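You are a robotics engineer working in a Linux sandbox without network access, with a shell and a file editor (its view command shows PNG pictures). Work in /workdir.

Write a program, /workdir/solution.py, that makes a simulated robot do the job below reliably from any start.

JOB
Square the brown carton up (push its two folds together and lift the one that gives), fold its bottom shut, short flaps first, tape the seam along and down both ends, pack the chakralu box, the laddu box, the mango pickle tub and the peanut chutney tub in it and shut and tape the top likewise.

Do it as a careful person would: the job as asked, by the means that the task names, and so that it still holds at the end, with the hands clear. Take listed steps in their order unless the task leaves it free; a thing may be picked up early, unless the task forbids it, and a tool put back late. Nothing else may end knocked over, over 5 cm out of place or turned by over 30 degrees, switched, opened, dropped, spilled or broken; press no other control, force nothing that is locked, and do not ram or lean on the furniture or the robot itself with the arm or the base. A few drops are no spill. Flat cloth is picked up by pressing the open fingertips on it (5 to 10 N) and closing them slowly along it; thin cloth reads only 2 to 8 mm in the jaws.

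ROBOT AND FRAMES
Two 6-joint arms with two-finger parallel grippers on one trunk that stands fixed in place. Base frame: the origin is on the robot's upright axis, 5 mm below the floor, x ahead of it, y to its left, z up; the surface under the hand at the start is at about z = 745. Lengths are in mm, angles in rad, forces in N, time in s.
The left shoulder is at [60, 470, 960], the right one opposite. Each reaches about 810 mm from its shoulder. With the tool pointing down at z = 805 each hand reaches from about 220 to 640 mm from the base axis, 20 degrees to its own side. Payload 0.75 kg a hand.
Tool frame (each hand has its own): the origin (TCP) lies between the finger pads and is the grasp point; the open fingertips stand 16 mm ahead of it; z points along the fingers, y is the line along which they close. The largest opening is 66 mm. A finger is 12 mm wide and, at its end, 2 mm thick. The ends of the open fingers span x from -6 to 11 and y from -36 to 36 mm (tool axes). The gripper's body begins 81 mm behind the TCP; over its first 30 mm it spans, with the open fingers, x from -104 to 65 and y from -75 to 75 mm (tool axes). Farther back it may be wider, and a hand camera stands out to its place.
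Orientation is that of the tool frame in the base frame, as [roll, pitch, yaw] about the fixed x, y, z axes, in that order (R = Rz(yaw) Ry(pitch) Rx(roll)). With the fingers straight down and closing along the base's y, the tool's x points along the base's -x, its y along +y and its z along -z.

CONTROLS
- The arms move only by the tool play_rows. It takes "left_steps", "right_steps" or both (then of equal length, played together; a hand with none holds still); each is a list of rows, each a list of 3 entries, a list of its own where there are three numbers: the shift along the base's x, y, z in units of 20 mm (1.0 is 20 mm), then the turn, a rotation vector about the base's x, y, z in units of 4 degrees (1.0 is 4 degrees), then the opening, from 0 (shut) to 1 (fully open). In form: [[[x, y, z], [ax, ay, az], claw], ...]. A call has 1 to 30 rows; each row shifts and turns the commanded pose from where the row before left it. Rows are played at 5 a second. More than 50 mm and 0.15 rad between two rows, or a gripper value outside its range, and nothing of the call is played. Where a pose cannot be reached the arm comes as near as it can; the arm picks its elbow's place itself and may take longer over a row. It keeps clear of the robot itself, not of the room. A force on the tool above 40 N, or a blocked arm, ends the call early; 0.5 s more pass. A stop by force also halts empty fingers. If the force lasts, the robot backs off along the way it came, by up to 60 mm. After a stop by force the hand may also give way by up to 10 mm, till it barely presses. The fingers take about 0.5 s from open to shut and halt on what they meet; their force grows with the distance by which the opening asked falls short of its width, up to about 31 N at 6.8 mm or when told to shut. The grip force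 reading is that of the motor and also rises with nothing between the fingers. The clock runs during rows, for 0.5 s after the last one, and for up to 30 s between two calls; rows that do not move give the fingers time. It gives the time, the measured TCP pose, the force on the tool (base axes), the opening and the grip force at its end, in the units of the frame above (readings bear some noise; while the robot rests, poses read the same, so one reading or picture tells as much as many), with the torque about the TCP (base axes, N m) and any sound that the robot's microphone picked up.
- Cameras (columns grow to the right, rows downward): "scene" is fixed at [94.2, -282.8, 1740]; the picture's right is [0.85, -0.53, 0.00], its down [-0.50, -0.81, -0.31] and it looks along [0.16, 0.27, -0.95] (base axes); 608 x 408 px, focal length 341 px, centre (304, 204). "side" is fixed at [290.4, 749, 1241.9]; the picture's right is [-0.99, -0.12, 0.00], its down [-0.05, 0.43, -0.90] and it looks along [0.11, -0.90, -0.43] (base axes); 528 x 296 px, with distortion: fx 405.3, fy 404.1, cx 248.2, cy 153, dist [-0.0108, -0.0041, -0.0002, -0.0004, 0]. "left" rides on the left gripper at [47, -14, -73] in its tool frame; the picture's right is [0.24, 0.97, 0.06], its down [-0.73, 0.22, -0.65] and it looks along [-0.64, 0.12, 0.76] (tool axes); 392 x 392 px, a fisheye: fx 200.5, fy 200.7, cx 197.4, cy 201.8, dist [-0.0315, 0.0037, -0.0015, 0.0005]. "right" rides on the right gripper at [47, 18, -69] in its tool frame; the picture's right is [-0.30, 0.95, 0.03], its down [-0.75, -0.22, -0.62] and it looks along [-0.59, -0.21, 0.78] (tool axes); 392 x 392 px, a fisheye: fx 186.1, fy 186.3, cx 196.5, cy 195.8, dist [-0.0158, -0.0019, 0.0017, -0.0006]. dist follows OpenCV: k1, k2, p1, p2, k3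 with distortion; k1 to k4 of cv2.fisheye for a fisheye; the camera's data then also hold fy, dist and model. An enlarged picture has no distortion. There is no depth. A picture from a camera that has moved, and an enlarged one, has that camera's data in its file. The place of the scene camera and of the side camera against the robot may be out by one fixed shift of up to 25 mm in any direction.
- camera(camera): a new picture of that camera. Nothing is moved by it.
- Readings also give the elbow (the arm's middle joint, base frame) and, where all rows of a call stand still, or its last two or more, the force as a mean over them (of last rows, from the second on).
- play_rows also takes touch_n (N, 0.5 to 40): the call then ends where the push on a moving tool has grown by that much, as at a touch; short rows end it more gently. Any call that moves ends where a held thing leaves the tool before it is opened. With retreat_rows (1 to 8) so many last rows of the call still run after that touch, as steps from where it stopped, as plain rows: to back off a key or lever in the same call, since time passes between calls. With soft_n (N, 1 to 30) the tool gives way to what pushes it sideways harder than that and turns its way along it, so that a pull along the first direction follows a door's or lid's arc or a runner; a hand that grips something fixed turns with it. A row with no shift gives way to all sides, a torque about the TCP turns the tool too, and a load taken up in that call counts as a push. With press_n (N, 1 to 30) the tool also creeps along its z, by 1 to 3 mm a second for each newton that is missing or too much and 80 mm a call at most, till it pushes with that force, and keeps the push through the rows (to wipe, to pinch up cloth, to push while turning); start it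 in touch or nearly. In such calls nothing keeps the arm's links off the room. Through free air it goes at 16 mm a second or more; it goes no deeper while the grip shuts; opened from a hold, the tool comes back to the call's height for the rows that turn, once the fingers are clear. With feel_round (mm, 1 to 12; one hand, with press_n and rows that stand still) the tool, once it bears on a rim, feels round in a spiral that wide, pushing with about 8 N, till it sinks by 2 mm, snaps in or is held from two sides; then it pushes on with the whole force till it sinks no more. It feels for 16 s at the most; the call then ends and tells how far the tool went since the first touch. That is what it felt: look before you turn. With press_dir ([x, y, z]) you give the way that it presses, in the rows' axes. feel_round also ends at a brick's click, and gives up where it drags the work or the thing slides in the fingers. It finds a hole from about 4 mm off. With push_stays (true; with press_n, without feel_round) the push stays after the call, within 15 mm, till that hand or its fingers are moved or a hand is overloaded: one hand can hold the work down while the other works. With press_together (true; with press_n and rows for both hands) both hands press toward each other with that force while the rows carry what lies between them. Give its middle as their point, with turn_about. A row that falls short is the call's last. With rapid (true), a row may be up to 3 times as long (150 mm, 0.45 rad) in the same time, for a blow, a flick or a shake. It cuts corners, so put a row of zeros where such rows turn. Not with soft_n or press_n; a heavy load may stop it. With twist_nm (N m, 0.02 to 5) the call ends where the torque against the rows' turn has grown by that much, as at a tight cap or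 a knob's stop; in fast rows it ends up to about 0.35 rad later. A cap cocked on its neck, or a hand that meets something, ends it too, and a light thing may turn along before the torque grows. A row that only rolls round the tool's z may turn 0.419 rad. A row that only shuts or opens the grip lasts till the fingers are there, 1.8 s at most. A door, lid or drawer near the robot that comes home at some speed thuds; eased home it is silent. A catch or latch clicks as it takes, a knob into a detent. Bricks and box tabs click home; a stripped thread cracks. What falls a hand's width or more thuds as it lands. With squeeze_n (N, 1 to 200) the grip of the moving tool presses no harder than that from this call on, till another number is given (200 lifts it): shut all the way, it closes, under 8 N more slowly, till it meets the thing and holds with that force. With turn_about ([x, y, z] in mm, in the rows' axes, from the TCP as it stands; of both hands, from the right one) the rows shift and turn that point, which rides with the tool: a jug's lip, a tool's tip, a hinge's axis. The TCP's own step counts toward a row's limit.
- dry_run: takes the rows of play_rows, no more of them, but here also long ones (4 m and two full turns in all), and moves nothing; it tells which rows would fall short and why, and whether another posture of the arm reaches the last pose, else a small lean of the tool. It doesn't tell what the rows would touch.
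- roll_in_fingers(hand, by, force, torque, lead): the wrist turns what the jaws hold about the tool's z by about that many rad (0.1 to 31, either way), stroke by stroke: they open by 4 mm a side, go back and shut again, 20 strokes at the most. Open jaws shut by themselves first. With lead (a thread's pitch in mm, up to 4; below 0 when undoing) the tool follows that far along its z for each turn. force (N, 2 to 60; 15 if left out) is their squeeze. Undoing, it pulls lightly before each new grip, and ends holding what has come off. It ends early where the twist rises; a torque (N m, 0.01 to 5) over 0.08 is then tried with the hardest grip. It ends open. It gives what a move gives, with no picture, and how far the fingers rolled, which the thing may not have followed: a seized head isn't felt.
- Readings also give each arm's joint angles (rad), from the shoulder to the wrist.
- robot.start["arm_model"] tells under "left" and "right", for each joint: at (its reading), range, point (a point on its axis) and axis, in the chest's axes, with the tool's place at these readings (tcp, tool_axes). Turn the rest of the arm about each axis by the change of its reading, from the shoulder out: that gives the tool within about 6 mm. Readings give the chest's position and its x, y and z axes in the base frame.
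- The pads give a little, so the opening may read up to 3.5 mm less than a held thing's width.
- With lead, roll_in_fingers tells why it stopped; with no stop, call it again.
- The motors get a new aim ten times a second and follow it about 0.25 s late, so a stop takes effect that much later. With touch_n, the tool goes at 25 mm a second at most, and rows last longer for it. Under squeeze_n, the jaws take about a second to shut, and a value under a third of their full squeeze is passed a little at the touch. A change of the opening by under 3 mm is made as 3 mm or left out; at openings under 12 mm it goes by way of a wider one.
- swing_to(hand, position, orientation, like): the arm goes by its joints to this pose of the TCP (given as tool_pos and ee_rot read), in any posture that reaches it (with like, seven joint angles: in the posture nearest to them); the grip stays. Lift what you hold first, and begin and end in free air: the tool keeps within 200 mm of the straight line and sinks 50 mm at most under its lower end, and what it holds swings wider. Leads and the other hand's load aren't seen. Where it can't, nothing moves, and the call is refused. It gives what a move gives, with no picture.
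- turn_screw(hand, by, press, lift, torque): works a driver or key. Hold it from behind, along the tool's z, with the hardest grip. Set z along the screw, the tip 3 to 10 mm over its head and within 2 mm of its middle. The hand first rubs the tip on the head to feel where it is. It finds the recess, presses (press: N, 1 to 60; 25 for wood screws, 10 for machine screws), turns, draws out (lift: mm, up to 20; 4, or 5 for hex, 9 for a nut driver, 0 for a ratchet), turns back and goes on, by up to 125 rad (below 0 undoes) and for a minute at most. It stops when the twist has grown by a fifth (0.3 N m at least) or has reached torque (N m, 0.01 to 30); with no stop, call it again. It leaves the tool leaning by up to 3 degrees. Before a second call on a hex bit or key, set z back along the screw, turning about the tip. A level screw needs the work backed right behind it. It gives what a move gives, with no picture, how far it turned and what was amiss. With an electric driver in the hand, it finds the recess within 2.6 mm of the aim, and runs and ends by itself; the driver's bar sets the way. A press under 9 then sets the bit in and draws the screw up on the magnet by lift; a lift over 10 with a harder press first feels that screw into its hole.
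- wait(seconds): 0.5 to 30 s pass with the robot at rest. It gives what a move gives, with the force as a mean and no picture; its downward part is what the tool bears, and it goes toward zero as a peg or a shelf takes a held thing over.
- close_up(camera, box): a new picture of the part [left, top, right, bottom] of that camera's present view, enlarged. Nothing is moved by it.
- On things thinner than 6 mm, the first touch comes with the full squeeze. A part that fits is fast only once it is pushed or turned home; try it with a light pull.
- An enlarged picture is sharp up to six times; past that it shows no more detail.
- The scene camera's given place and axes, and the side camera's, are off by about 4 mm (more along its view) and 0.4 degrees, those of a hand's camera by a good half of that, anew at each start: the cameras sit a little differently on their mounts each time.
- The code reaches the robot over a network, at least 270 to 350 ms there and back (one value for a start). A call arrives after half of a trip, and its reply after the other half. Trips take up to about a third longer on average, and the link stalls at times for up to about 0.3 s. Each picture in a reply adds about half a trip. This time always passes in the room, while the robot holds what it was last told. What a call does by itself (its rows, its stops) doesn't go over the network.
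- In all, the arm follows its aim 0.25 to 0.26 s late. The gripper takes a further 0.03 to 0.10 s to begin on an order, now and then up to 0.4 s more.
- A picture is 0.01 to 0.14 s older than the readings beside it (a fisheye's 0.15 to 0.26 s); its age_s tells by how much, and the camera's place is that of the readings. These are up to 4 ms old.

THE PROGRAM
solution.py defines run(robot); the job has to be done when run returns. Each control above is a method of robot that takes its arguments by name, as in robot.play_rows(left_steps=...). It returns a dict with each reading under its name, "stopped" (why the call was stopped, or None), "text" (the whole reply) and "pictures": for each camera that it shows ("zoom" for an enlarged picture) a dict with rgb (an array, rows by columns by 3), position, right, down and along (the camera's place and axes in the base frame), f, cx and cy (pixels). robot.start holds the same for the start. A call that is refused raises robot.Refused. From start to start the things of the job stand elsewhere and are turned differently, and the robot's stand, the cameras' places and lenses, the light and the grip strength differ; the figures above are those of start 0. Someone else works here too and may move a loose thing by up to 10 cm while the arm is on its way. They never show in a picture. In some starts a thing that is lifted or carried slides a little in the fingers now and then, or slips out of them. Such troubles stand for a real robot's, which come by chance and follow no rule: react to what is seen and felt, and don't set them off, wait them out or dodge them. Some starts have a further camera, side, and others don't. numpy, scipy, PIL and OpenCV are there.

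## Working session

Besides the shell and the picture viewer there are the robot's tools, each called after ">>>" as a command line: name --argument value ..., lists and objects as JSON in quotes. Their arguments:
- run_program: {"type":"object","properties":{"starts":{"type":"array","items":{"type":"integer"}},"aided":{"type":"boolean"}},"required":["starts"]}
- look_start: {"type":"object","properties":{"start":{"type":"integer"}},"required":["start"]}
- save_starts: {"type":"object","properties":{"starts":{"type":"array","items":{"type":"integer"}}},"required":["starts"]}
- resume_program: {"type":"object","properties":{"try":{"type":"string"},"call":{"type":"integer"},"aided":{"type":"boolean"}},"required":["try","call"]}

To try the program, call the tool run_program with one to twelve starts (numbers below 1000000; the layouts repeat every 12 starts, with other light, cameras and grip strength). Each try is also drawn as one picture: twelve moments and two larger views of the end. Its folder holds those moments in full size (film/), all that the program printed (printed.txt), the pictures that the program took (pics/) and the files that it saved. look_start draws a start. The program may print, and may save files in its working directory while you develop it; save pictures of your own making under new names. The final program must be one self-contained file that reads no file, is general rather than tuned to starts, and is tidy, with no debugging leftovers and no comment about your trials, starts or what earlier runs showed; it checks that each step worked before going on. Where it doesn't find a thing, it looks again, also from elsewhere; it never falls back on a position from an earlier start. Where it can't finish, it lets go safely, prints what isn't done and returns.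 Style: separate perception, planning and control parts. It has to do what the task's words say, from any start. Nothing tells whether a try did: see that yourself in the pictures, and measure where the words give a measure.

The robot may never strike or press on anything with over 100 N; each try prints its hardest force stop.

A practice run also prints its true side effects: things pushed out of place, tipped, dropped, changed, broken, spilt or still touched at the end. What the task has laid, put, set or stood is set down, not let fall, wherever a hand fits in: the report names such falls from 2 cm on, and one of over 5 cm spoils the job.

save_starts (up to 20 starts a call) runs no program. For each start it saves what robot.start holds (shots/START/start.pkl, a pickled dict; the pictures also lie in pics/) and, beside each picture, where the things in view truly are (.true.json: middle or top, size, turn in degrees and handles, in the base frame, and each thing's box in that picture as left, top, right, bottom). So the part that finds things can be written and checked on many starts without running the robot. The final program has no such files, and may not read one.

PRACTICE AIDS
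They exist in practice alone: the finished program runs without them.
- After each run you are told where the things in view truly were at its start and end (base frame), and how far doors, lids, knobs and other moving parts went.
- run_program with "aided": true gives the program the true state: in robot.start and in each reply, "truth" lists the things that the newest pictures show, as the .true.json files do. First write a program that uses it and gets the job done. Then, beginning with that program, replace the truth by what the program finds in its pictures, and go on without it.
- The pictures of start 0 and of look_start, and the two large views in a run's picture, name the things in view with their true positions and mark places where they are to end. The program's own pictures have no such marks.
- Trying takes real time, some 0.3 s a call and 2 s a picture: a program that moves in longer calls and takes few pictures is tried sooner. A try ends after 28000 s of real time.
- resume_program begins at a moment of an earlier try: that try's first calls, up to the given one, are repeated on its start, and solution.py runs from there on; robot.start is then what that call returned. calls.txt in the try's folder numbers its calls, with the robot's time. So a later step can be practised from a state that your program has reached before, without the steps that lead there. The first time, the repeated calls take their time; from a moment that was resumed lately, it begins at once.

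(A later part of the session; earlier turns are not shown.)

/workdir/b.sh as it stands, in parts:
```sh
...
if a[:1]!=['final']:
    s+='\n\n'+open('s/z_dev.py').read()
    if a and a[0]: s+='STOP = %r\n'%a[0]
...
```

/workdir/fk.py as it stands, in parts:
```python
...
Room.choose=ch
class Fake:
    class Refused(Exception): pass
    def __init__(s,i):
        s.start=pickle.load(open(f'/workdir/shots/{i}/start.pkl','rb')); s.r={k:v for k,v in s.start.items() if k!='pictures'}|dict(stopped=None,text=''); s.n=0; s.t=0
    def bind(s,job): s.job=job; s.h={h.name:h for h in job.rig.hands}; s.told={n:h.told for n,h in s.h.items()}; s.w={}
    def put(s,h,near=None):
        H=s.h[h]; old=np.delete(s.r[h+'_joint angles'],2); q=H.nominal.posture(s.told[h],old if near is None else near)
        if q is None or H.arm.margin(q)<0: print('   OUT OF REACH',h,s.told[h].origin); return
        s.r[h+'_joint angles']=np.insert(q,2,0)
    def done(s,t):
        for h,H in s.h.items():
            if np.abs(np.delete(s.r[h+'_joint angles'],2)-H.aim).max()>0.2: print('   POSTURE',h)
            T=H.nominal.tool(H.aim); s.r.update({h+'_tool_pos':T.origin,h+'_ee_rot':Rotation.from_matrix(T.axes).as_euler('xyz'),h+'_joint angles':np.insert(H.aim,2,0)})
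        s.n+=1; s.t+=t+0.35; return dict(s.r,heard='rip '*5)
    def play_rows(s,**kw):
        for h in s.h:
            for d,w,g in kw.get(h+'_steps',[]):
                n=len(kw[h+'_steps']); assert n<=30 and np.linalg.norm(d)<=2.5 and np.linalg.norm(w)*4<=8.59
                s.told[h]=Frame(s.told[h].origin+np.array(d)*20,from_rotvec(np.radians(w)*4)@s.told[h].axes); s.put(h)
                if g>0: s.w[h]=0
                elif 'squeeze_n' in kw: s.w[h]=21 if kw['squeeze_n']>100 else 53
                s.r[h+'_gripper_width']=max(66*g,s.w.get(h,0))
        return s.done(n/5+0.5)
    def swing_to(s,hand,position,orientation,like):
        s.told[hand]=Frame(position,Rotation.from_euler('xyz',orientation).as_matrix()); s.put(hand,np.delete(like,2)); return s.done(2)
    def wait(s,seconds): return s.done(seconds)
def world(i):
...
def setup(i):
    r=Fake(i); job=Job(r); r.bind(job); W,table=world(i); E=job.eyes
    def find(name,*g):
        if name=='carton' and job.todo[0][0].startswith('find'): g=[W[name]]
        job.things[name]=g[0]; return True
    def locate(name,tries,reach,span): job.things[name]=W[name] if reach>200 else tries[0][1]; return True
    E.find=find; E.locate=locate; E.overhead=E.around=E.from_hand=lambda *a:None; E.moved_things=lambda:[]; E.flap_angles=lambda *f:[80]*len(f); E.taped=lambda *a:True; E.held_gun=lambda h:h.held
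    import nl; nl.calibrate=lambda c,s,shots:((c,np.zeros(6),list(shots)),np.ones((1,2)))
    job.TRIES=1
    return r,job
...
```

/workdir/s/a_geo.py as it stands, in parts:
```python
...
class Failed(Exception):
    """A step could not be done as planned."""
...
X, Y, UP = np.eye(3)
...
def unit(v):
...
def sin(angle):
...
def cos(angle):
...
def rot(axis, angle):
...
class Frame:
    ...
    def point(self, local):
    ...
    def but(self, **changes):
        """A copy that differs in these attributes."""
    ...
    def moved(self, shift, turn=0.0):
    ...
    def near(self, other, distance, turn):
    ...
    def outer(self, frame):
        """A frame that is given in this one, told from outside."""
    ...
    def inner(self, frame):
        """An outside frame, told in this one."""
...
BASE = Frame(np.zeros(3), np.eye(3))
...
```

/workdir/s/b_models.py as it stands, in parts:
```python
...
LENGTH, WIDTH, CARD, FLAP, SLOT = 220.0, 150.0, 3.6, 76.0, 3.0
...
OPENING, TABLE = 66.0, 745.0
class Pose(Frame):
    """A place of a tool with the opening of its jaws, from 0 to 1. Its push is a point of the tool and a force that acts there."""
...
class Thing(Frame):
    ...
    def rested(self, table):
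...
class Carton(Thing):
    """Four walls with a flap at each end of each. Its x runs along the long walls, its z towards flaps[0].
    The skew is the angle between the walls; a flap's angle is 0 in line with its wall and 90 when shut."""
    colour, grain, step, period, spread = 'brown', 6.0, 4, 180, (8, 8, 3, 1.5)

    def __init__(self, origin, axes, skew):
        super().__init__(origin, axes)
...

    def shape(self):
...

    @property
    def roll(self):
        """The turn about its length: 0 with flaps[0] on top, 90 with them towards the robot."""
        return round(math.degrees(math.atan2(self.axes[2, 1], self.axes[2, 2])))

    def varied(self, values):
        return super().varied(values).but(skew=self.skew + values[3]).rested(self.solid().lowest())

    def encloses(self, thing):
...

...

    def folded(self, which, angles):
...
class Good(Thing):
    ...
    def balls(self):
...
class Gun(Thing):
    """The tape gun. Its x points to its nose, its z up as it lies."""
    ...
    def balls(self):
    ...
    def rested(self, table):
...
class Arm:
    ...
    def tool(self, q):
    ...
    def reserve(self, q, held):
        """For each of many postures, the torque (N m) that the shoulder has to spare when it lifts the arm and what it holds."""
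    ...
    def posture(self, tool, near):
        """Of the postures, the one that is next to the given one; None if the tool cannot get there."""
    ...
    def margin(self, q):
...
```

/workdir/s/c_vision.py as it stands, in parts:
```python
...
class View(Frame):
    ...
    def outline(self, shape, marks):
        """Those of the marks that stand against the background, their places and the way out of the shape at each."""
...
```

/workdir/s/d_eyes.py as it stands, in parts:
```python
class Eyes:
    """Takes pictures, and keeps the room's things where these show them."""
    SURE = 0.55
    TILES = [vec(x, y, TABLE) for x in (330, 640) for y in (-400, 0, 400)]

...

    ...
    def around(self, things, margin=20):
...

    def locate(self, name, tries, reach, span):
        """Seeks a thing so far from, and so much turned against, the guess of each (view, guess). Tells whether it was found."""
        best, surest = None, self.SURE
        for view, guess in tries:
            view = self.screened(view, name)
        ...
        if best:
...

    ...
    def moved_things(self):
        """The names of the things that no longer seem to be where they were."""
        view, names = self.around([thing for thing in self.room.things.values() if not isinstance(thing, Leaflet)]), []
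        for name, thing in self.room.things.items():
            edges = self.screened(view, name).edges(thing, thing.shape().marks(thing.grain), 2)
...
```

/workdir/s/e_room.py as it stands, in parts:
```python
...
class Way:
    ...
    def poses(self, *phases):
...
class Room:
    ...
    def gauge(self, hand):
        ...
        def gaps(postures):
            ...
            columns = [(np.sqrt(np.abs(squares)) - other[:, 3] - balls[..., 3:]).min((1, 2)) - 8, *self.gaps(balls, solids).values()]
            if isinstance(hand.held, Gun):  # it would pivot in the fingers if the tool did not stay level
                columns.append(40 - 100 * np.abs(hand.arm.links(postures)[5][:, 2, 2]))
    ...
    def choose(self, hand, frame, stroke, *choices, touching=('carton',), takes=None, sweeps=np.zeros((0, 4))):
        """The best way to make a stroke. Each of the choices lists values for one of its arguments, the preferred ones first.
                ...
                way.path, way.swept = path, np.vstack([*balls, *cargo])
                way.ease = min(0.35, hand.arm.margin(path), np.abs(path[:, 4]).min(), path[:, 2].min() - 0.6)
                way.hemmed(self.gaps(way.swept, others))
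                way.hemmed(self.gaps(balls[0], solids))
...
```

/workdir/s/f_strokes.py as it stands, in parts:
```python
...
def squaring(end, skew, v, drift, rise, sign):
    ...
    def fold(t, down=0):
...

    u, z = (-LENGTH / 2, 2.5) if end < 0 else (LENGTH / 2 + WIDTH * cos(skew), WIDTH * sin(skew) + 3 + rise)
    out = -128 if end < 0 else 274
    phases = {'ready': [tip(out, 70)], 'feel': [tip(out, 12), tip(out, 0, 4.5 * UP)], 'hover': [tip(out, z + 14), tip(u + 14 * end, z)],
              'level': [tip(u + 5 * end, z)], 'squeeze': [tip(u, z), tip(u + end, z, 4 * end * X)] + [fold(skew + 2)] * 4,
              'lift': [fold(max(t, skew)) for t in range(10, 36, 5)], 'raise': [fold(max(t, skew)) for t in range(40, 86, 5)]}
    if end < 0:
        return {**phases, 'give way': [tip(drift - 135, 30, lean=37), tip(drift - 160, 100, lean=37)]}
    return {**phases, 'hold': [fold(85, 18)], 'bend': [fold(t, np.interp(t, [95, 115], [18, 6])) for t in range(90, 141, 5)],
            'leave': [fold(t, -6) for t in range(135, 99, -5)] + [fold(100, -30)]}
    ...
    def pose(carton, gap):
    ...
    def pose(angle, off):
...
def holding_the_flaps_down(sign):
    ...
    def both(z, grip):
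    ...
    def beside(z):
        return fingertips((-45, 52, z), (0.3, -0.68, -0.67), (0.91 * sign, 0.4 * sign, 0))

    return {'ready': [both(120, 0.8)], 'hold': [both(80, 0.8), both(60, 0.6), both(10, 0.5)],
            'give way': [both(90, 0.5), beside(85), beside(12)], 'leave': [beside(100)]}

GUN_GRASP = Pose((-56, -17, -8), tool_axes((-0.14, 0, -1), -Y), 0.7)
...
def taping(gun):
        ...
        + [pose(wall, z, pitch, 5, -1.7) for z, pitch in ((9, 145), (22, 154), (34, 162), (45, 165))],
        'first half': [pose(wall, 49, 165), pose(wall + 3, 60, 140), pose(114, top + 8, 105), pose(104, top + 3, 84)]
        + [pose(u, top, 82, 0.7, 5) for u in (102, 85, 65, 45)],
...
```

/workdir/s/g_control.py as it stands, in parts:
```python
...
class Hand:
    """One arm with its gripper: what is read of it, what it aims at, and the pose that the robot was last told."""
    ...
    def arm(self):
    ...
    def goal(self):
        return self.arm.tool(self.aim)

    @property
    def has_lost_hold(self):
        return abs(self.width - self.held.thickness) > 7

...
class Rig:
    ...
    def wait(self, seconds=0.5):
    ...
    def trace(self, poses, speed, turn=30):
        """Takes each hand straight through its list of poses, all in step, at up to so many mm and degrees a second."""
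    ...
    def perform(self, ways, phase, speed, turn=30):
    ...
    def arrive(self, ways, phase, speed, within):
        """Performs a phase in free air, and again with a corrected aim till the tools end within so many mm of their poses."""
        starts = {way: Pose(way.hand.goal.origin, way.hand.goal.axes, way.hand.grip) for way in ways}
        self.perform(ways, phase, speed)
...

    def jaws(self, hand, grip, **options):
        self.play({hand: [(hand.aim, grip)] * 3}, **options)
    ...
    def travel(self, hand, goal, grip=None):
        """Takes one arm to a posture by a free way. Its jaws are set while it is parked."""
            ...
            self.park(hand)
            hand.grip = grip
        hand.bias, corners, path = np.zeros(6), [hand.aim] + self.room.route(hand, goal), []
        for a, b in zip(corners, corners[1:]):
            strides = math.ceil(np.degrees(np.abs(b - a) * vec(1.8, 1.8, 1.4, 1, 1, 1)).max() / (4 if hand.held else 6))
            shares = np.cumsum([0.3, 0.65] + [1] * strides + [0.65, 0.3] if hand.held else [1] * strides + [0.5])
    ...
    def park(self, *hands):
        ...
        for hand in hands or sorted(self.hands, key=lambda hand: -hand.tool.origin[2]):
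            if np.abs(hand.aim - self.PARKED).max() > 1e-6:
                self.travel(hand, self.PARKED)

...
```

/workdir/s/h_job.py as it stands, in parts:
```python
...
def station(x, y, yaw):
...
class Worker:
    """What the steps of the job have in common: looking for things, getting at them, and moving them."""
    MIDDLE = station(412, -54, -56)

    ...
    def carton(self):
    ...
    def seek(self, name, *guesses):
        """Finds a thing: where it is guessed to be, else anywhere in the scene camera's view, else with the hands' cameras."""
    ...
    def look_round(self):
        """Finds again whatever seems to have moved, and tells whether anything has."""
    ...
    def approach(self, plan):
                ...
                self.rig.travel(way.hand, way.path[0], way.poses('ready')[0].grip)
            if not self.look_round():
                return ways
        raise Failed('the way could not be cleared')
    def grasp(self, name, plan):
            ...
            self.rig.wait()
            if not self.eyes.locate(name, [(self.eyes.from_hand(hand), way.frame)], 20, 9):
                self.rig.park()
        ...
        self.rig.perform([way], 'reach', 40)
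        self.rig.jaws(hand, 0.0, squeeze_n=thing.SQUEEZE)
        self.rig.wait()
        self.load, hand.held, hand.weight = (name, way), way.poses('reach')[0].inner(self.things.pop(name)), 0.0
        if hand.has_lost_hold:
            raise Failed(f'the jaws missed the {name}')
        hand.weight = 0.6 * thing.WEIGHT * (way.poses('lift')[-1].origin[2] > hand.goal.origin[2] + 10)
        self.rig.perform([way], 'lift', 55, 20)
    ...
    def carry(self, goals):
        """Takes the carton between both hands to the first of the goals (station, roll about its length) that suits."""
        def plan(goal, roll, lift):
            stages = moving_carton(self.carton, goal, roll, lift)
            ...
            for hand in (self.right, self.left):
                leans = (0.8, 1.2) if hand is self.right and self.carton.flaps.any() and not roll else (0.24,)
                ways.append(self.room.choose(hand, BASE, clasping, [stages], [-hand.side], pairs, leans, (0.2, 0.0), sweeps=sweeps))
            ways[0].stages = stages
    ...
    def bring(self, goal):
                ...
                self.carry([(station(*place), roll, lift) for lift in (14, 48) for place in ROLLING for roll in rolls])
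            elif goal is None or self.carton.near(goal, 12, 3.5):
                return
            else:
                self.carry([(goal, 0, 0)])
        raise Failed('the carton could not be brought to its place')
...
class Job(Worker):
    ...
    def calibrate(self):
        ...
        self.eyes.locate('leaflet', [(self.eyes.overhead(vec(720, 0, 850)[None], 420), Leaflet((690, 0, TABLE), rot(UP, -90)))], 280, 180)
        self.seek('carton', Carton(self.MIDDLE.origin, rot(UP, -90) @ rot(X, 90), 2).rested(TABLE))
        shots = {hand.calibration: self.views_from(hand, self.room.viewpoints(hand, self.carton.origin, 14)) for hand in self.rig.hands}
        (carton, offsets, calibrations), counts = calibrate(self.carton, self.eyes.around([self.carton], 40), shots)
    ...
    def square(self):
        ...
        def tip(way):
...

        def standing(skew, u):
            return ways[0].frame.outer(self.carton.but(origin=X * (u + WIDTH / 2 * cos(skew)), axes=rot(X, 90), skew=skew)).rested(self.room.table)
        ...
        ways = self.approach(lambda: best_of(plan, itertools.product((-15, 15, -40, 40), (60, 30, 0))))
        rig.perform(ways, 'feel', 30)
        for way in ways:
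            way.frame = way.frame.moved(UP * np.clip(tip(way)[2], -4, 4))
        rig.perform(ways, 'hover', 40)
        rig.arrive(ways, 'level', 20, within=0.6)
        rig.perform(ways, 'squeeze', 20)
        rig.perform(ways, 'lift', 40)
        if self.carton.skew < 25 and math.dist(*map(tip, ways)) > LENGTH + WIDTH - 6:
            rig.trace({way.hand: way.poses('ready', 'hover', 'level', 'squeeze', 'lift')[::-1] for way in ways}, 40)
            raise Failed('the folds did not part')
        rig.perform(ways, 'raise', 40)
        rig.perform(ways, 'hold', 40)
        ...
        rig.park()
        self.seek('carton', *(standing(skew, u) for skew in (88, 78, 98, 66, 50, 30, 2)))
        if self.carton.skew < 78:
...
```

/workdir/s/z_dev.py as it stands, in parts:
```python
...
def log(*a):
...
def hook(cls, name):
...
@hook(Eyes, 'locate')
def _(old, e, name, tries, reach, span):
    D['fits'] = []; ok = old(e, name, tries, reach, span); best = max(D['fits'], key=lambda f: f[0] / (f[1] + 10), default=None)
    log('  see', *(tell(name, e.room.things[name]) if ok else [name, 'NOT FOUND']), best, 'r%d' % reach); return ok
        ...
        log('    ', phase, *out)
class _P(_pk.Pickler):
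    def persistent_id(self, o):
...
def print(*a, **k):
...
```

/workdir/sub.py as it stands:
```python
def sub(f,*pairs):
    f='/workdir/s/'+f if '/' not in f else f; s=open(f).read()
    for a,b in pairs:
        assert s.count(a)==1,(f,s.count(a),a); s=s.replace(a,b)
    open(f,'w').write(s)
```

```bash
cd /workdir && cat st.py nl.py | head -70; ls runs/085_start8/film | head -20; ls runs/085_start8/*.pkl
```

```text
# offline: load the newest state of a run and rebuild the Eyes' views for given calls
from nl import *
import nl, io
class U(pickle.Unpickler):
    def persistent_load(s,k): return None if k=='robot' else getattr(nl,k,None)
def state(run,call=None):
    ns=sorted(int(f.split('_')[-1][:-4]) for f in glob.glob(run+'/state_*.pkl')); n=max(x for x in ns if call is None or x<=call)
    return U(open(f'{run}/state_{n}.pkl','rb')).load()
def R(n): return glob.glob(f'/workdir/runs/{n}*')[0]
def seen(run,job,call):
    n,cam,p,last,T=next(x for x in pictures(run) if x[0]==call)
    for h in job.rig.hands: h.read(last)
    v=View(dict(p,rgb=np.array(Image.open(p['file']).convert('RGB'))),job.eyes.greys[cam])
    if cam=='scene': return nudged(v,job.eyes.offsets).but(balls=job.eyes.arms()),T
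    h=job.rig.hands[cam=='right']; c=h.calibration.camera(h.joints)
    return v.but(origin=c.origin,axes=c.axes,balls=job.eyes.arms()),T
# offline helpers on the new code base
import sys, json, pickle, glob, os, time
for _f in sorted(glob.glob('/workdir/s/[a-h]_*.py')): exec(compile(open(_f).read(), _f, 'exec'))
from PIL import Image
np.set_printoptions(precision=1,suppress=True,linewidth=200)
def log(*a): pass
def pic(f):
    d=json.load(open(f[:-4]+'.json')); d['rgb']=np.array(Image.open(f).convert('RGB')); return d
def calls(run):
    out=[]
    with open(run+'/calls.pkl','rb') as f:
        while True:
            try: out.append(pickle.load(f))
            except EOFError: break
    return out
def truths(i):
    T={}
    for f in glob.glob(f'/workdir/shots/{i}/pics/*.true.json'):
        for t in json.load(open(f))['things']: T[t['name'].replace('brown carton ','')]=t
    for c in calls(f'/workdir/runs/073_start{i}'):
        for t in c[3].get('truth') or []: T[t['name'].replace('brown carton ','')]=t
    return T
PANELS=[f'{s} bottom flap' for s in('front','right','back','left')]+['brown carton','right wall','back wall','left wall']+[f'{s} top flap' for s in('front','right','back','left')]
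def flat_truth(T):
    c=Carton((400,0,750),rot(UP,-90)@rot(X,90),2); k=[i for i,n in enumerate(PANELS) if n in T]; b=np.array([T[PANELS[i]]['centre'] for i in k])
    x=least_squares(lambda x:(c.moved(x[:3],x[3]).shape().centres[k]-b).ravel(),np.zeros(4)).x
    return c.moved(x[:3],x[3])
def draw(view,*things,gain=90):
    im=np.clip(view.rgb*gain,0,255).astype(np.uint8).copy()
    for t in things:
        s=t.shape(); m=s.marks(t.grain/2); p=s.at(m); p=p[s.hit(view.origin,p-view.origin)>0.999]
        for u,ok in zip(view.project(p),view.sees(p)):
            if (u>=0).all() and (u<view.size).all(): im[int(u[1]),int(u[0])]=(0,255,255) if ok else (255,0,255)
    return im
def sheet(ims,cols=3,scale=1,f='v/m.png'):
    ims=[np.dstack([np.uint8(i*255)]*3) if i.ndim==2 else i for i in ims]
    w=max(i.shape[1] for i in ims); h=max(i.shape[0] for i in ims); M=np.zeros((h*-(-len(ims)//cols),w*cols,3),np.uint8)
    for k,i in enumerate(ims): M[k//cols*h:k//cols*h+i.shape[0],k%cols*w:k%cols*w+i.shape[1]]=i
    Image.fromarray(cv2.resize(M,None,fx=scale,fy=scale,interpolation=cv2.INTER_AREA)).save('/workdir/'+f)
def lastrun(k=1): return sorted(glob.glob('/workdir/runs/*'),key=os.path.getmtime)[-k]
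GRID=np.array([(x,y,740.) for x in range(320,640,15) for y in range(-500,450,15)])
def readq(r,h):
    A=Arm(1 if h=='left' else -1); q=np.delete(np.array(r[h+'_joint angles'],float),2)
    return A.posture(Frame(r[h+'_tool_pos'],Rotation.from_euler('xyz',r[h+'_ee_rot']).as_matrix()),q)
def pictures(run):
    "(call number, camera, picture, last readings, last truth) of each picture that the program took"
    fs=[f for f in sorted(glob.glob(run+'/pics/*.png'),key=lambda f:int(os.path.basename(f).split('_')[0])) if '/000_' not in f]; out=[]; C=calls(run)
    if not os.path.exists(run+'/pics/000_scene.png'): fs=fs[len(C[0][3]['pictures']):]
    for n,name,kw,r in C:
        if 'left_tool_pos' in r: last=r
        if name in('camera','close_up'):
            p=dict(next(iter(r['pictures'].values())),file=fs[len(out)]); out.append((n,kw['camera'],p,last,{t['name'].replace('brown carton ',''):t for t in r.get('truth') or []}))
    return out
_G={}
00_0s.png
01_39s.png
02_82s.png
03_138s.png
04_196s.png
05_276s.png
06_386s.png
07_558s.png
08_732s.png
09_909s.png
10_1065s.png
11_1198s.png
runs/085_start8/calls.pkl
runs/085_start8/state_0.pkl
runs/085_start8/state_113.pkl
runs/085_start8/state_125.pkl
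runs/085_start8/state_184.pkl
runs/085_start8/state_502.pkl
```

```bash
cd /workdir && python3 - <<'P'
from sub import sub
sub('f_strokes.py',
("""    phases = {'ready': [tip(out, 70)], 'feel': [tip(out, 12), tip(out, 0, 4.5 * UP)], 'hover': [tip(out, z + 14), tip(u + 14 * end, z)],
              'level': [tip(u + 5 * end, z)], 'squeeze': [tip(u, z), tip(u + end, z, 4 * end * X)] + [fold(skew + 2)] * 4,
""","""    phases = {'ready': [tip(out, 70)], 'lower': [tip(out, 8)], 'hover': [tip(out, z + 14), tip(u + 14 * end, z)], 'level': [tip(u + 6 * end, z)],
              'squeeze': [tip(u, z, force * end * X) for force in (2, 4, 6)] + [fold(skew + 2)] * 4,
"""),
("u, z = (-LENGTH / 2, 2.5) if end < 0 else (LENGTH / 2 + WIDTH * cos(skew), WIDTH * sin(skew) + 3 + rise)",
 "u, z = (-111.5, 2.5) if end < 0 else (111.5 + WIDTH * cos(skew), WIDTH * sin(skew) + 2.7 + rise)"),
("for t in range(90, 141, 5)],","for t in range(90, 139, 4)],"),
("np.interp(t, [95, 115], [18, 6])","np.interp(t, [95, 115, 138], [18, 6, 4])"),
("pose(wall + 3, 60, 140), pose(114, top + 8, 105), pose(104, top + 3, 84)]","pose(wall + 6, 68, 150), pose(118, top + 18, 115), pose(106, top + 14, 84)]"),
)
sub('g_control.py',
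("""    def jaws(self""","""    def feel(self, steps):
        \"\"\"Moves each hand on by its step, again and again, till something holds it back.\"\"\"
        def lag(hand):
            return (hand.goal.origin - hand.tool.origin) @ unit(steps[hand])

        free = {hand: lag(hand) for hand in steps}
        for _ in range(12):
            self.trace({hand: [hand.goal.moved(steps[hand])] for hand in free}, 20)
            free = {hand: free[hand] for hand in free if lag(hand) < free[hand] + 2.5}
            if not free:
                break

    def jaws(self"""),
("""        return self.arm.tool(self.aim)
""","""        tool = self.arm.tool(self.aim)
        return Pose(tool.origin, tool.axes, self.grip)
"""),
("{way: Pose(way.hand.goal.origin, way.hand.goal.axes, way.hand.grip) for way in ways}","{way: way.hand.goal for way in ways}"),
("""            hand.grip = grip
        hand.bias,""","""            hand.grip = grip
        if np.abs(hand.aim - goal).max() < 1e-6:
            return
        hand.bias,"""),
("""            if np.abs(hand.aim - self.PARKED).max() > 1e-6:
                self.travel(hand, self.PARKED)""","""            self.travel(hand, self.PARKED)"""),
)
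sub('h_job.py',
("""        self.seek('carton', Carton(self.MIDDLE.origin, rot(UP, -90) @ rot(X, 90), 2).rested(TABLE))
""","""        self.seek('carton', Carton(self.MIDDLE.origin, rot(UP, -90) @ rot(X, 90), Carton.FLAT).rested(TABLE))
"""),
("""        rig.perform(ways, 'feel', 30)
        for way in ways:
            way.frame = way.frame.moved(UP * np.clip(tip(way)[2], -4, 4))
        rig.perform(ways, 'hover', 40)
        rig.arrive(ways, 'level', 20, within=0.6)
        rig.perform(ways, 'squeeze', 20)
        rig.perform(ways, 'lift', 40)
        if self.carton.skew < 25 and math.dist(*map(tip, ways)) > LENGTH + WIDTH - 6:
            rig.trace({way.hand: way.poses('ready', 'hover', 'level', 'squeeze', 'lift')[::-1] for way in ways}, 40)
            raise Failed('the folds did not part')
""","""        rig.perform(ways, 'lower', 30)
        rig.feel({way.hand: -1.5 * UP for way in ways})
        for way in ways:
            way.frame = way.frame.moved(UP * tip(way)[2])
        rig.perform(ways, 'hover', 40)
        rig.arrive(ways, 'level', 20, within=0.6)
        rig.feel({way.hand: 1.5 * way.hand.side * way.frame.axes[:, 0] for way in ways})
        for way in ways:
            way.frame = way.frame.moved(way.frame.axes[:, 0] * (tip(way) - way.phases['squeeze'][0].point(Pose.TIP))[0])
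        rig.perform(ways, 'squeeze', 20)
        if self.carton.skew < 25 and span() < LENGTH + WIDTH - 35:
            raise Failed('a fingertip slid off its fold')
        rig.perform(ways, 'lift', 40)
        if self.carton.skew < 25 and span() > LENGTH + WIDTH - 6:
            rig.trace({way.hand: way.poses('ready', 'hover', 'level', 'squeeze', 'lift')[::-1] for way in ways}, 40)
            raise Failed('the folds did not part')
"""),
("""        def standing(skew, u):""","""        def span():
            return math.dist(*map(tip, ways))

        def standing(skew, u):"""),
("(88, 78, 98, 66, 50, 30, 2)","(88, 78, 98, 66, 50, 30, Carton.FLAT)"),
("""            if not self.look_round():
                return ways""","""            if not self.look_round() and all(np.allclose(way.hand.aim, way.path[0]) for way in ways):
                return ways"""),
("""        self.rig.jaws(hand, 0.0, squeeze_n=thing.SQUEEZE)
        self.rig.wait()
        self.load, hand.held, hand.weight = (name, way), way.poses('reach')[0].inner(self.things.pop(name)), 0.0
""","""        self.load, hand.held, hand.weight = (name, way), way.poses('reach')[0].inner(self.things.pop(name)), 0.0
        self.rig.jaws(hand, 0.0, squeeze_n=thing.SQUEEZE)
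        self.rig.wait()
"""),
("(way.poses('lift')[-1].origin[2] > hand.goal.origin[2] + 10)","way.lifts"),
)
sub('b_models.py',
("""    colour, grain, step, period, spread = 'brown', 6.0, 4, 180, (8, 8, 3, 1.5)
""","""    colour, grain, step, period, spread = 'brown', 6.0, 4, 180, (8, 8, 3, 1.5)
    FLAT = 2.0
"""),
("but(skew=self.skew + values[3])","but(skew=self.skew + values[3] * (self.skew > self.FLAT))"),
)
sub('d_eyes.py',
("""        view, names = self.around([thing for thing in self.room.things.values() if not isinstance(thing, Leaflet)]), []
        for name, thing in self.room.things.items():""","""        things = {name: thing for name, thing in self.room.things.items() if not isinstance(thing, Leaflet)}
        view, names = self.around(things.values()), []
        for name, thing in things.items():"""))
sub('e_room.py',
("""    @property
    def possible(self):
        return self.gap > 0
""","""    @property
    def lifts(self):
        return self.poses('lift')[-1].origin[2] > self.poses('reach')[0].origin[2] + 10

    @property
    def possible(self):
        return self.gap > 0 and self.ease > 0
"""),
("""                way.ease = min(0.35, hand.arm.margin(path), np.abs(path[:, 4]).min(), path[:, 2].min() - 0.6)
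""","""                reserve = hand.arm.reserve(path[grips == 0], held) if takes and way.lifts else hand.arm.reserve(path, hand.held)
                way.ease = min(0.35, hand.arm.margin(path), np.abs(path[:, 4]).min(), path[:, 2].min() - 0.6, 0.1 + reserve.min() / 3)
"""),
("""            if isinstance(hand.held, Gun):  # it""","""            if hand.held:
                columns.append(self.MARGIN + 40 * hand.arm.reserve(postures, hand.held))
            if isinstance(hand.held, Gun):  # it"""),
)
P
python3 t10.py "[(412,-54,-56),(420,-95,-56),(415,-85,-56),(415,-95,-52),(410,-85,-52)]"
```

```text
412 -54 -56 res -0.23 9.00 btape(12 0.02 -0.2) tslidel(3 0.35 3.9) ttape(-9 -9.00 9.0)
420 -95 -56 res 0.53 0.29 bhold(-9 -9.00 9.0) ttape(5 0.20 0.3) thold(12 0.01 0.8)
415 -85 -56 res 0.35 0.14 bhold(-9 -9.00 9.0) tslidel(5 0.35 3.5) ttape(3 0.15 0.1) thold(12 0.11 1.0)
415 -95 -52 res 0.92 0.66 bslider(12 0.09 1.4) bwedge(12 0.08 3.4) bhold(12 0.11 1.2) tslidel(-9 -9.00 9.0) twedge(12 0.08 3.2) ttape(2 0.32 0.7)
410 -85 -52 res 0.75 0.50 bslider(12 0.11 1.4) bwedge(12 0.10 3.4) tslidel(-9 -9.00 9.0) twedge(12 0.11 3.1) ttape(2 0.27 0.5)
```

```bash
cd /workdir && python3 - <<'P'
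from sub import sub
sub('h_job.py',("(88, 78, 98, 66, 50, 30, Carton.FLAT)","(88, 78, 98, 66, 50, 30, 15, Carton.FLAT)"))
sub('f_strokes.py',
("(0.3, -0.68, -0.67), (0.91 * sign, 0.4 * sign, 0))","(0.48, -0.62, -0.62), (0.79 * sign, 0.61 * sign, 0))"),
("[both(90, 0.5), beside(85), beside(12)], 'leave': [beside(100)]","[both(85, 0.5), beside(78), beside(12)], 'leave': [beside(85)]"))
P
python3 t10.py "[(420,-95,-56),(420,-88,-55),(422,-92,-54),(425,-95,-54),(422,-85,-53),(425,-90,-53)]"
cat > t13.py <<'P'
from fk import *
r,job=setup(8); W,table=world(8); room=job.room; room.table=table; L,Rr=job.left,job.right
for x,y,yaw in eval(sys.argv[1]):
  for top in (0,1):
    c=station(x,y,yaw).outer(Carton((0,0,0),np.eye(3),90))
    if top: c.flaps=np.array([[0]*4,[90.]*4])
    job.things['carton']=c=c.rested(table).folded([0,1,2,3],[52,80,52,80]); Rr.held=GUN_GRASP.inner(Gun(BASE.origin,BASE.axes)); Rr.width=20
    t=room.choose(Rr,c,taping,[Rr.held]); h=room.choose(L,c,holding_the_flaps_down,(1,-1))
    def gap(pl,pr):
        a=L.arm.balls(L.arm.posture(pl,h.path[0]),pl.grip*66)[0]; b=Rr.balls(Rr.arm.posture(pr,t.path[len(t.path)//2]))[0]
        return (np.linalg.norm(a[:,None,:3]-b[:,:3],axis=2)-a[:,3:]-b[:,3]).min()
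    up=lambda p:p.moved(UP*(c.origin[2]+55-p.point(Pose.TIP)[2]))
    print(top,'hold',[round(gap(up(h.poses('hold')[-1]),p)) for p in t.poses('first half')[-3:]],'give',[round(gap(p,t.poses('first half')[-1])) for p in h.poses('give way')[:2]],'beside',[round(gap(up(h.poses('give way')[-1]),p)) for p in t.poses('second half','left end','cut')],t.why)
P
python3 t13.py "[(422,-92,-54)]"
```

```text
420 -95 -56 res 0.53 0.29 ttape(5 0.20 0.3)
420 -88 -55 res 0.49 0.26 tslidel(5 0.35 3.5) ttape(3 0.19 0.3)
422 -92 -54 res 0.65 0.41 bslider(12 0.11 1.4) bwedge(12 0.11 3.3) tslidel(3 0.35 3.4) twedge(12 0.12 3.1) ttape(3 0.24 0.4)
425 -95 -54 res 0.69 0.45 bslider(12 0.10 1.4) bwedge(12 0.10 3.3) tslidel(6 0.35 3.3) twedge(12 0.11 3.1) ttape(4 0.25 0.4)
422 -85 -53 res 0.61 0.37 bslider(12 0.07 1.3) bwedge(12 0.10 3.2) tslidel(-9 -9.00 9.0) twedge(12 0.11 3.0) ttape(2 0.22 0.4)
425 -90 -53 res 0.69 0.44 bslider(12 0.06 1.3) bwedge(12 0.09 3.2) tslidel(1 0.35 3.4) twedge(12 0.09 3.0) ttape(3 0.25 0.4)
0 hold [139, 119, 99] give [101, 81] beside [56, 33, 19, 20, 21, 25, 26, 22, 26, 26, 26, 27, 27, 27, 24, 25] {}
1 hold [139, 119, 99] give [101, 81] beside [56, 33, 19, 20, 21, 25, 26, 22, 26, 26, 26, 27, 27, 27, 24, 25] {'stand': 3}
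```

```bash
cd /workdir && (python3 t10.py "[(x,y,w) for x in (426,434) for y in (-98,-110,-122) for w in (-55,-58)]" > /tmp/a.txt &  python3 t10.py "[(x,y,w) for x in (418,) for y in (-110,-122) for w in (-55,-58,-61)]+[(x,y,-61) for x in (426,434) for y in (-110,-122,-134)]" > /tmp/b.txt; wait); cat /tmp/a.txt /tmp/b.txt; grep -h "see carton" runs/085_start{5,23,4,7}/log.txt | grep "roll 0" | awk '{print $4,$5,$6,$7,$8}' | uniq | head -40 | tr '\n' ';'
```

```text
426 -98 -55 res 0.65 0.41 bwedge(12 0.12 3.3) ttape(6 0.24 0.4)
426 -98 -58 res 0.37 0.15
426 -110 -55 res 0.88 0.62 bwedge(12 0.10 3.5) twedge(12 0.10 3.3) ttape(6 0.31 0.6)
426 -110 -58 res 0.60 0.36
426 -122 -55 res 1.11 0.83 bwedge(12 0.08 3.6) twedge(12 0.08 3.4) ttape(6 0.35 0.8)
426 -122 -58 res 0.83 0.58 bhold(12 0.09 1.0) thold(12 0.10 0.8)
434 -98 -55 res 0.62 0.37 bslider(12 0.08 1.3) bwedge(12 0.10 3.2) twedge(12 0.11 3.0)
434 -98 -58 res 0.34 0.12
434 -110 -55 res 0.84 0.59 bslider(12 0.09 1.4) bwedge(12 0.09 3.4) twedge(12 0.09 3.2)
434 -110 -58 res 0.56 0.33 bhold(12 0.10 1.0) thold(12 0.11 0.9)
434 -122 -55 res 1.07 0.80 bslider(12 0.10 1.4) bwedge(12 0.07 3.5) twedge(12 0.07 3.3)
434 -122 -58 res 0.79 0.54 bhold(-9 -9.00 9.0) thold(12 0.06 0.7)
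418 -110 -55 res 0.91 0.65 bwedge(12 0.11 3.6) tslidel(4 0.35 3.2) twedge(12 0.12 3.3) ttape(3 0.32 0.7)
418 -110 -58 res 0.64 0.40
418 -110 -61 res 0.36 0.15 bhold(12 0.11 1.0) thold(12 0.11 0.9)
418 -122 -55 res 1.14 0.87 bwedge(12 0.09 3.8) tslidel(4 0.35 3.1) twedge(12 0.10 3.5) ttape(3 0.35 0.9)
418 -122 -58 res 0.87 0.61
418 -122 -61 res 0.59 0.36 bhold(12 0.00 0.9) thold(12 0.07 0.8)
426 -110 -61 res 0.33 0.11 bhold(12 0.02 0.9) thold(12 0.07 0.8)
426 -122 -61 res 0.55 0.32 bhold(-9 -9.00 9.0) thold(-9 -9.00 9.0)
426 -134 -61 res 0.78 0.53 bhold(-9 -9.00 9.0) thold(-9 -9.00 9.0)
434 -110 -61 res 0.29 0.07 bhold(-9 -9.00 9.0) thold(12 0.04 0.7)
434 -122 -61 res 0.51 0.28 bhold(-9 -9.00 9.0) thold(-9 -9.00 9.0)
434 -134 -61 res 0.74 0.49 bhold(-9 -9.00 9.0) thold(-9 -9.00 9.0)
[421.8 -29.7 865.9] -68.1 roll;[412.8 -55.7 865.9] -55.5 roll;[417.1 -57. 865.9] -55.9 roll;[417.2 -55.7 865.9] -54.1 roll;[412.8 -66.4 865.9] -51.6 roll;[413.7 -56.8 865.9] -55.4 roll;[416.9 -57. 865.9] -57.2 roll;[417. -57.4 865.9] -57.3 roll;[421.8 -30.4 791.7] -69.7 roll;[402.9 36.1 791.7] -80.6 roll;[406.3 34.4 791.7] -79.4 roll;[406.3 34.8 791.7] -79.4 roll;[413.1 -78.5 791.7] -93.0 roll;[413.1 -78.4 791.7] -93.0 roll;[413.2 -78.4 791.7] -93.1 roll;[412. -58.1 791.7] -56.2 roll;[413.2 -59.7 791.7] -56.1 roll;[413.7 -58.6 791.7] -56.0 roll;[412.9 -59.9 791.7] -54.5 roll;[413. -59.5 791.7] -54.6 roll;[419.9 -31.3 868.2] -69.4 roll;[412.1 -57.4 868.2] -55.7 roll;[414. -58.4 868.2] -56.2 roll;[413.6 -58.3 868.2] -56.4 roll;[408.3 -66.9 868.2] -54.3 roll;[413. -55.9 868.2] -55.4 roll;[415.8 -54.8 868.2] -56.9 roll;[422.8 -30.3 862.3] -67.4 roll;[413. -57.6 862.3] -56.2 roll;[416.5 -60.8 862.3] -56.0 roll;[416.2 -60.7 862.3] -55.9 roll;[413.2 -68.4 862.3] -53.3 roll;[413.9 -57.2 862.3] -55.1 roll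;[416.3 -57.3 862.3] -56.2 roll;[371.3 12.7 862.3] -52.5 roll;[417.6 -55.7 862.3] -53.5 roll;[417.7 -55.9 862.3] -53.6 roll;[417.6 -55.8 862.3] -53.6 roll;[426.2 -29.9 788.1] -70.7 roll;[400.2 35.3 788.1] -82.0 roll;
```

```bash
cd /workdir && python3 - <<'P'
from sub import sub
sub('h_job.py',("station(412, -54, -56)","station(421, -110, -57.5)"),("near(goal, 12, 3.5)","near(goal, 8, 2.5)"),
("""                leans = (0.8, 1.2) if hand is self.right and self.carton.flaps.any() and not roll else (0.24,)
""","""                leans = (0.8, 1.2) if hand in leaning else (0.24,)
"""),
("def plan(goal, roll, lift):","def plan(goal, roll, lift, leaning=()):"),
("""to the first of the goals (station, roll about its length) that suits.\"\"\"""","""to the first of the goals that suits.
        A goal is a station, a roll about the carton's length, a lift, and the hands that may lean on the wall and need not grip it.\"\"\""""),
("""                self.carry([(goal, 0, 0)])""","""                self.carry([(goal, 0, 0, leaning) for leaning in (([self.right], self.rig.hands) if self.carton.flaps.any() else ([],))])"""))
P
(python3 fk.py 0 1 2 3 4 5 > /tmp/a.txt 2>&1 & python3 fk.py 6 7 8 9 10 11 > /tmp/b.txt 2>&1; wait); cat /tmp/a.txt /tmp/b.txt | cut -c1-170
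```

```text
== layout 0
   shifted peanut chutney tub [ 361. -332.] [ 406. -410.] 0 for square the carton up
Trying to square the carton up: a fingertip slid off its fold.
FAILED    calls 131 robot time 300 cpu 2
== layout 1
   shifted laddu box [387. 285.] [361. 300.] 0 for square the carton up
Trying to square the carton up: a fingertip slid off its fold.
FAILED    calls 126 robot time 288 cpu 1
== layout 2
   shifted chakralu box [386. 256.] [431. 334.] 0 for square the carton up
   shifted tape gun [ 419. -451.] [ 479. -451.] 0 for square the carton up
Trying to square the carton up: a fingertip slid off its fold.
FAILED    calls 143 robot time 330 cpu 1
== layout 3
   shifted laddu box [ 302. -395.] [ 380. -440.] 0 for square the carton up
Trying to square the carton up: a fingertip slid off its fold.
FAILED    calls 134 robot time 307 cpu 1
== layout 4
   shifted chakralu box [255. 243.] [345. 399.] 0 for square the carton up
Trying to square the carton up: a fingertip slid off its fold.
FAILED    calls 128 robot time 299 cpu 1
== layout 5
   shifted chakralu box [428. 282.] [428. 372.] 0 for square the carton up
Trying to square the carton up: a fingertip slid off its fold.
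FAILED    calls 133 robot time 300 cpu 1
== layout 6
   shifted chakralu box [493. 277.] [538. 355.] 0 for square the carton up
   square the carton up ['over', 'reach'] r {'peanut': 4} ease 0.35 [423.  -1.] -113 90 0s
   shifted mango pickle tub [ 349. -254.] [ 349. -464.] 0 for square the carton up
Trying to square the carton up: a fingertip slid off its fold.
FAILED    calls 148 robot time 335 cpu 2
== layout 7
   shifted chakralu box [352. 273.] [397. 351.] 0 for square the carton up
Trying to square the carton up: a fingertip slid off its fold.
FAILED    calls 126 robot time 289 cpu 1
== layout 8
   shifted peanut chutney tub [ 447. -258.] [ 372. -388.] 0 for square the carton up
Trying to square the carton up: a fingertip slid off its fold.
FAILED    calls 122 robot time 273 cpu 1
== layout 9
   shifted chakralu box [312. 256.] [372. 360.] 0 for square the carton up
Trying to square the carton up: a fingertip slid off its fold.
FAILED    calls 130 robot time 301 cpu 1
== layout 10
   shifted peanut chutney tub [ 430. -307.] [ 430. -457.] 0 for square the carton up
Trying to square the carton up: a fingertip slid off its fold.
FAILED    calls 126 robot time 285 cpu 1
== layout 11
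   shifted mango pickle tub [ 531. -264.] [ 609. -309.] 0 for square the carton up
Trying to square the carton up: a fingertip slid off its fold.
FAILED    calls 135 robot time 301 cpu 1
```

```bash
cd /workdir && python3 - <<'P'
from sub import sub
sub('d_eyes.py',
("def locate(self, name, tries, reach, span):","def locate(self, name, tries, reach, span, sure=0.55):"),
("""the guess of each (view, guess). Tells whether it was found.\"\"\"
        best, surest = None, self.SURE""","""the guess of each (view, guess).
        Tells whether it was found, with so large a share of its outline.\"\"\"
        best, surest = None, sure"""),
("    SURE = 0.55\n",""))
sub('h_job.py',("way.frame)], 20, 9):","way.frame)], 20, 9, sure=0.35):"))
sub('g_control.py',("return abs(self.width - self.held.thickness) > 7","return not -10 < self.width - self.held.thickness < 7"))
sub('z_dev.py',("def _(old, e, name, tries, reach, span):","def _(old, e, name, tries, reach, span, **k):"),("old(e, name, tries, reach, span)","old(e, name, tries, reach, span, **k)"),
("class _P(","""@hook(Rig, 'feel')
def _(old, rig, steps):
    a = {h: h.tool.origin for h in steps}; old(rig, steps)
    log('     feel', *['%s %s F%.0f' % (h.name[0], h.tool.origin - a[h], np.linalg.norm(D['spy'].last[h.name + '_ft_force'])) for h in steps])
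class _P("""))
sub('/workdir/fk.py',("def locate(name,tries,reach,span):","def locate(name,tries,reach,span,**k):"),
("    job.TRIES=1","    job.rig.feel=lambda steps:job.rig.trace({h:[h.goal.moved(4.5*s)] for h,s in steps.items()},20)\n    job.TRIES=1"),
("class Fake:","_br=Hand.braced; Hand.braced=lambda h,p,n:_br(h,p,n) if h.held else p\nclass Fake:"))
P
./b.sh 'short flaps'; (python3 fk.py 0 1 2 3 4 5 > /tmp/a.txt 2>&1 &) ; (python3 fk.py 6 7 8 9 10 11 > /tmp/b.txt 2>&1 &)
```

```text
1931 lines
```

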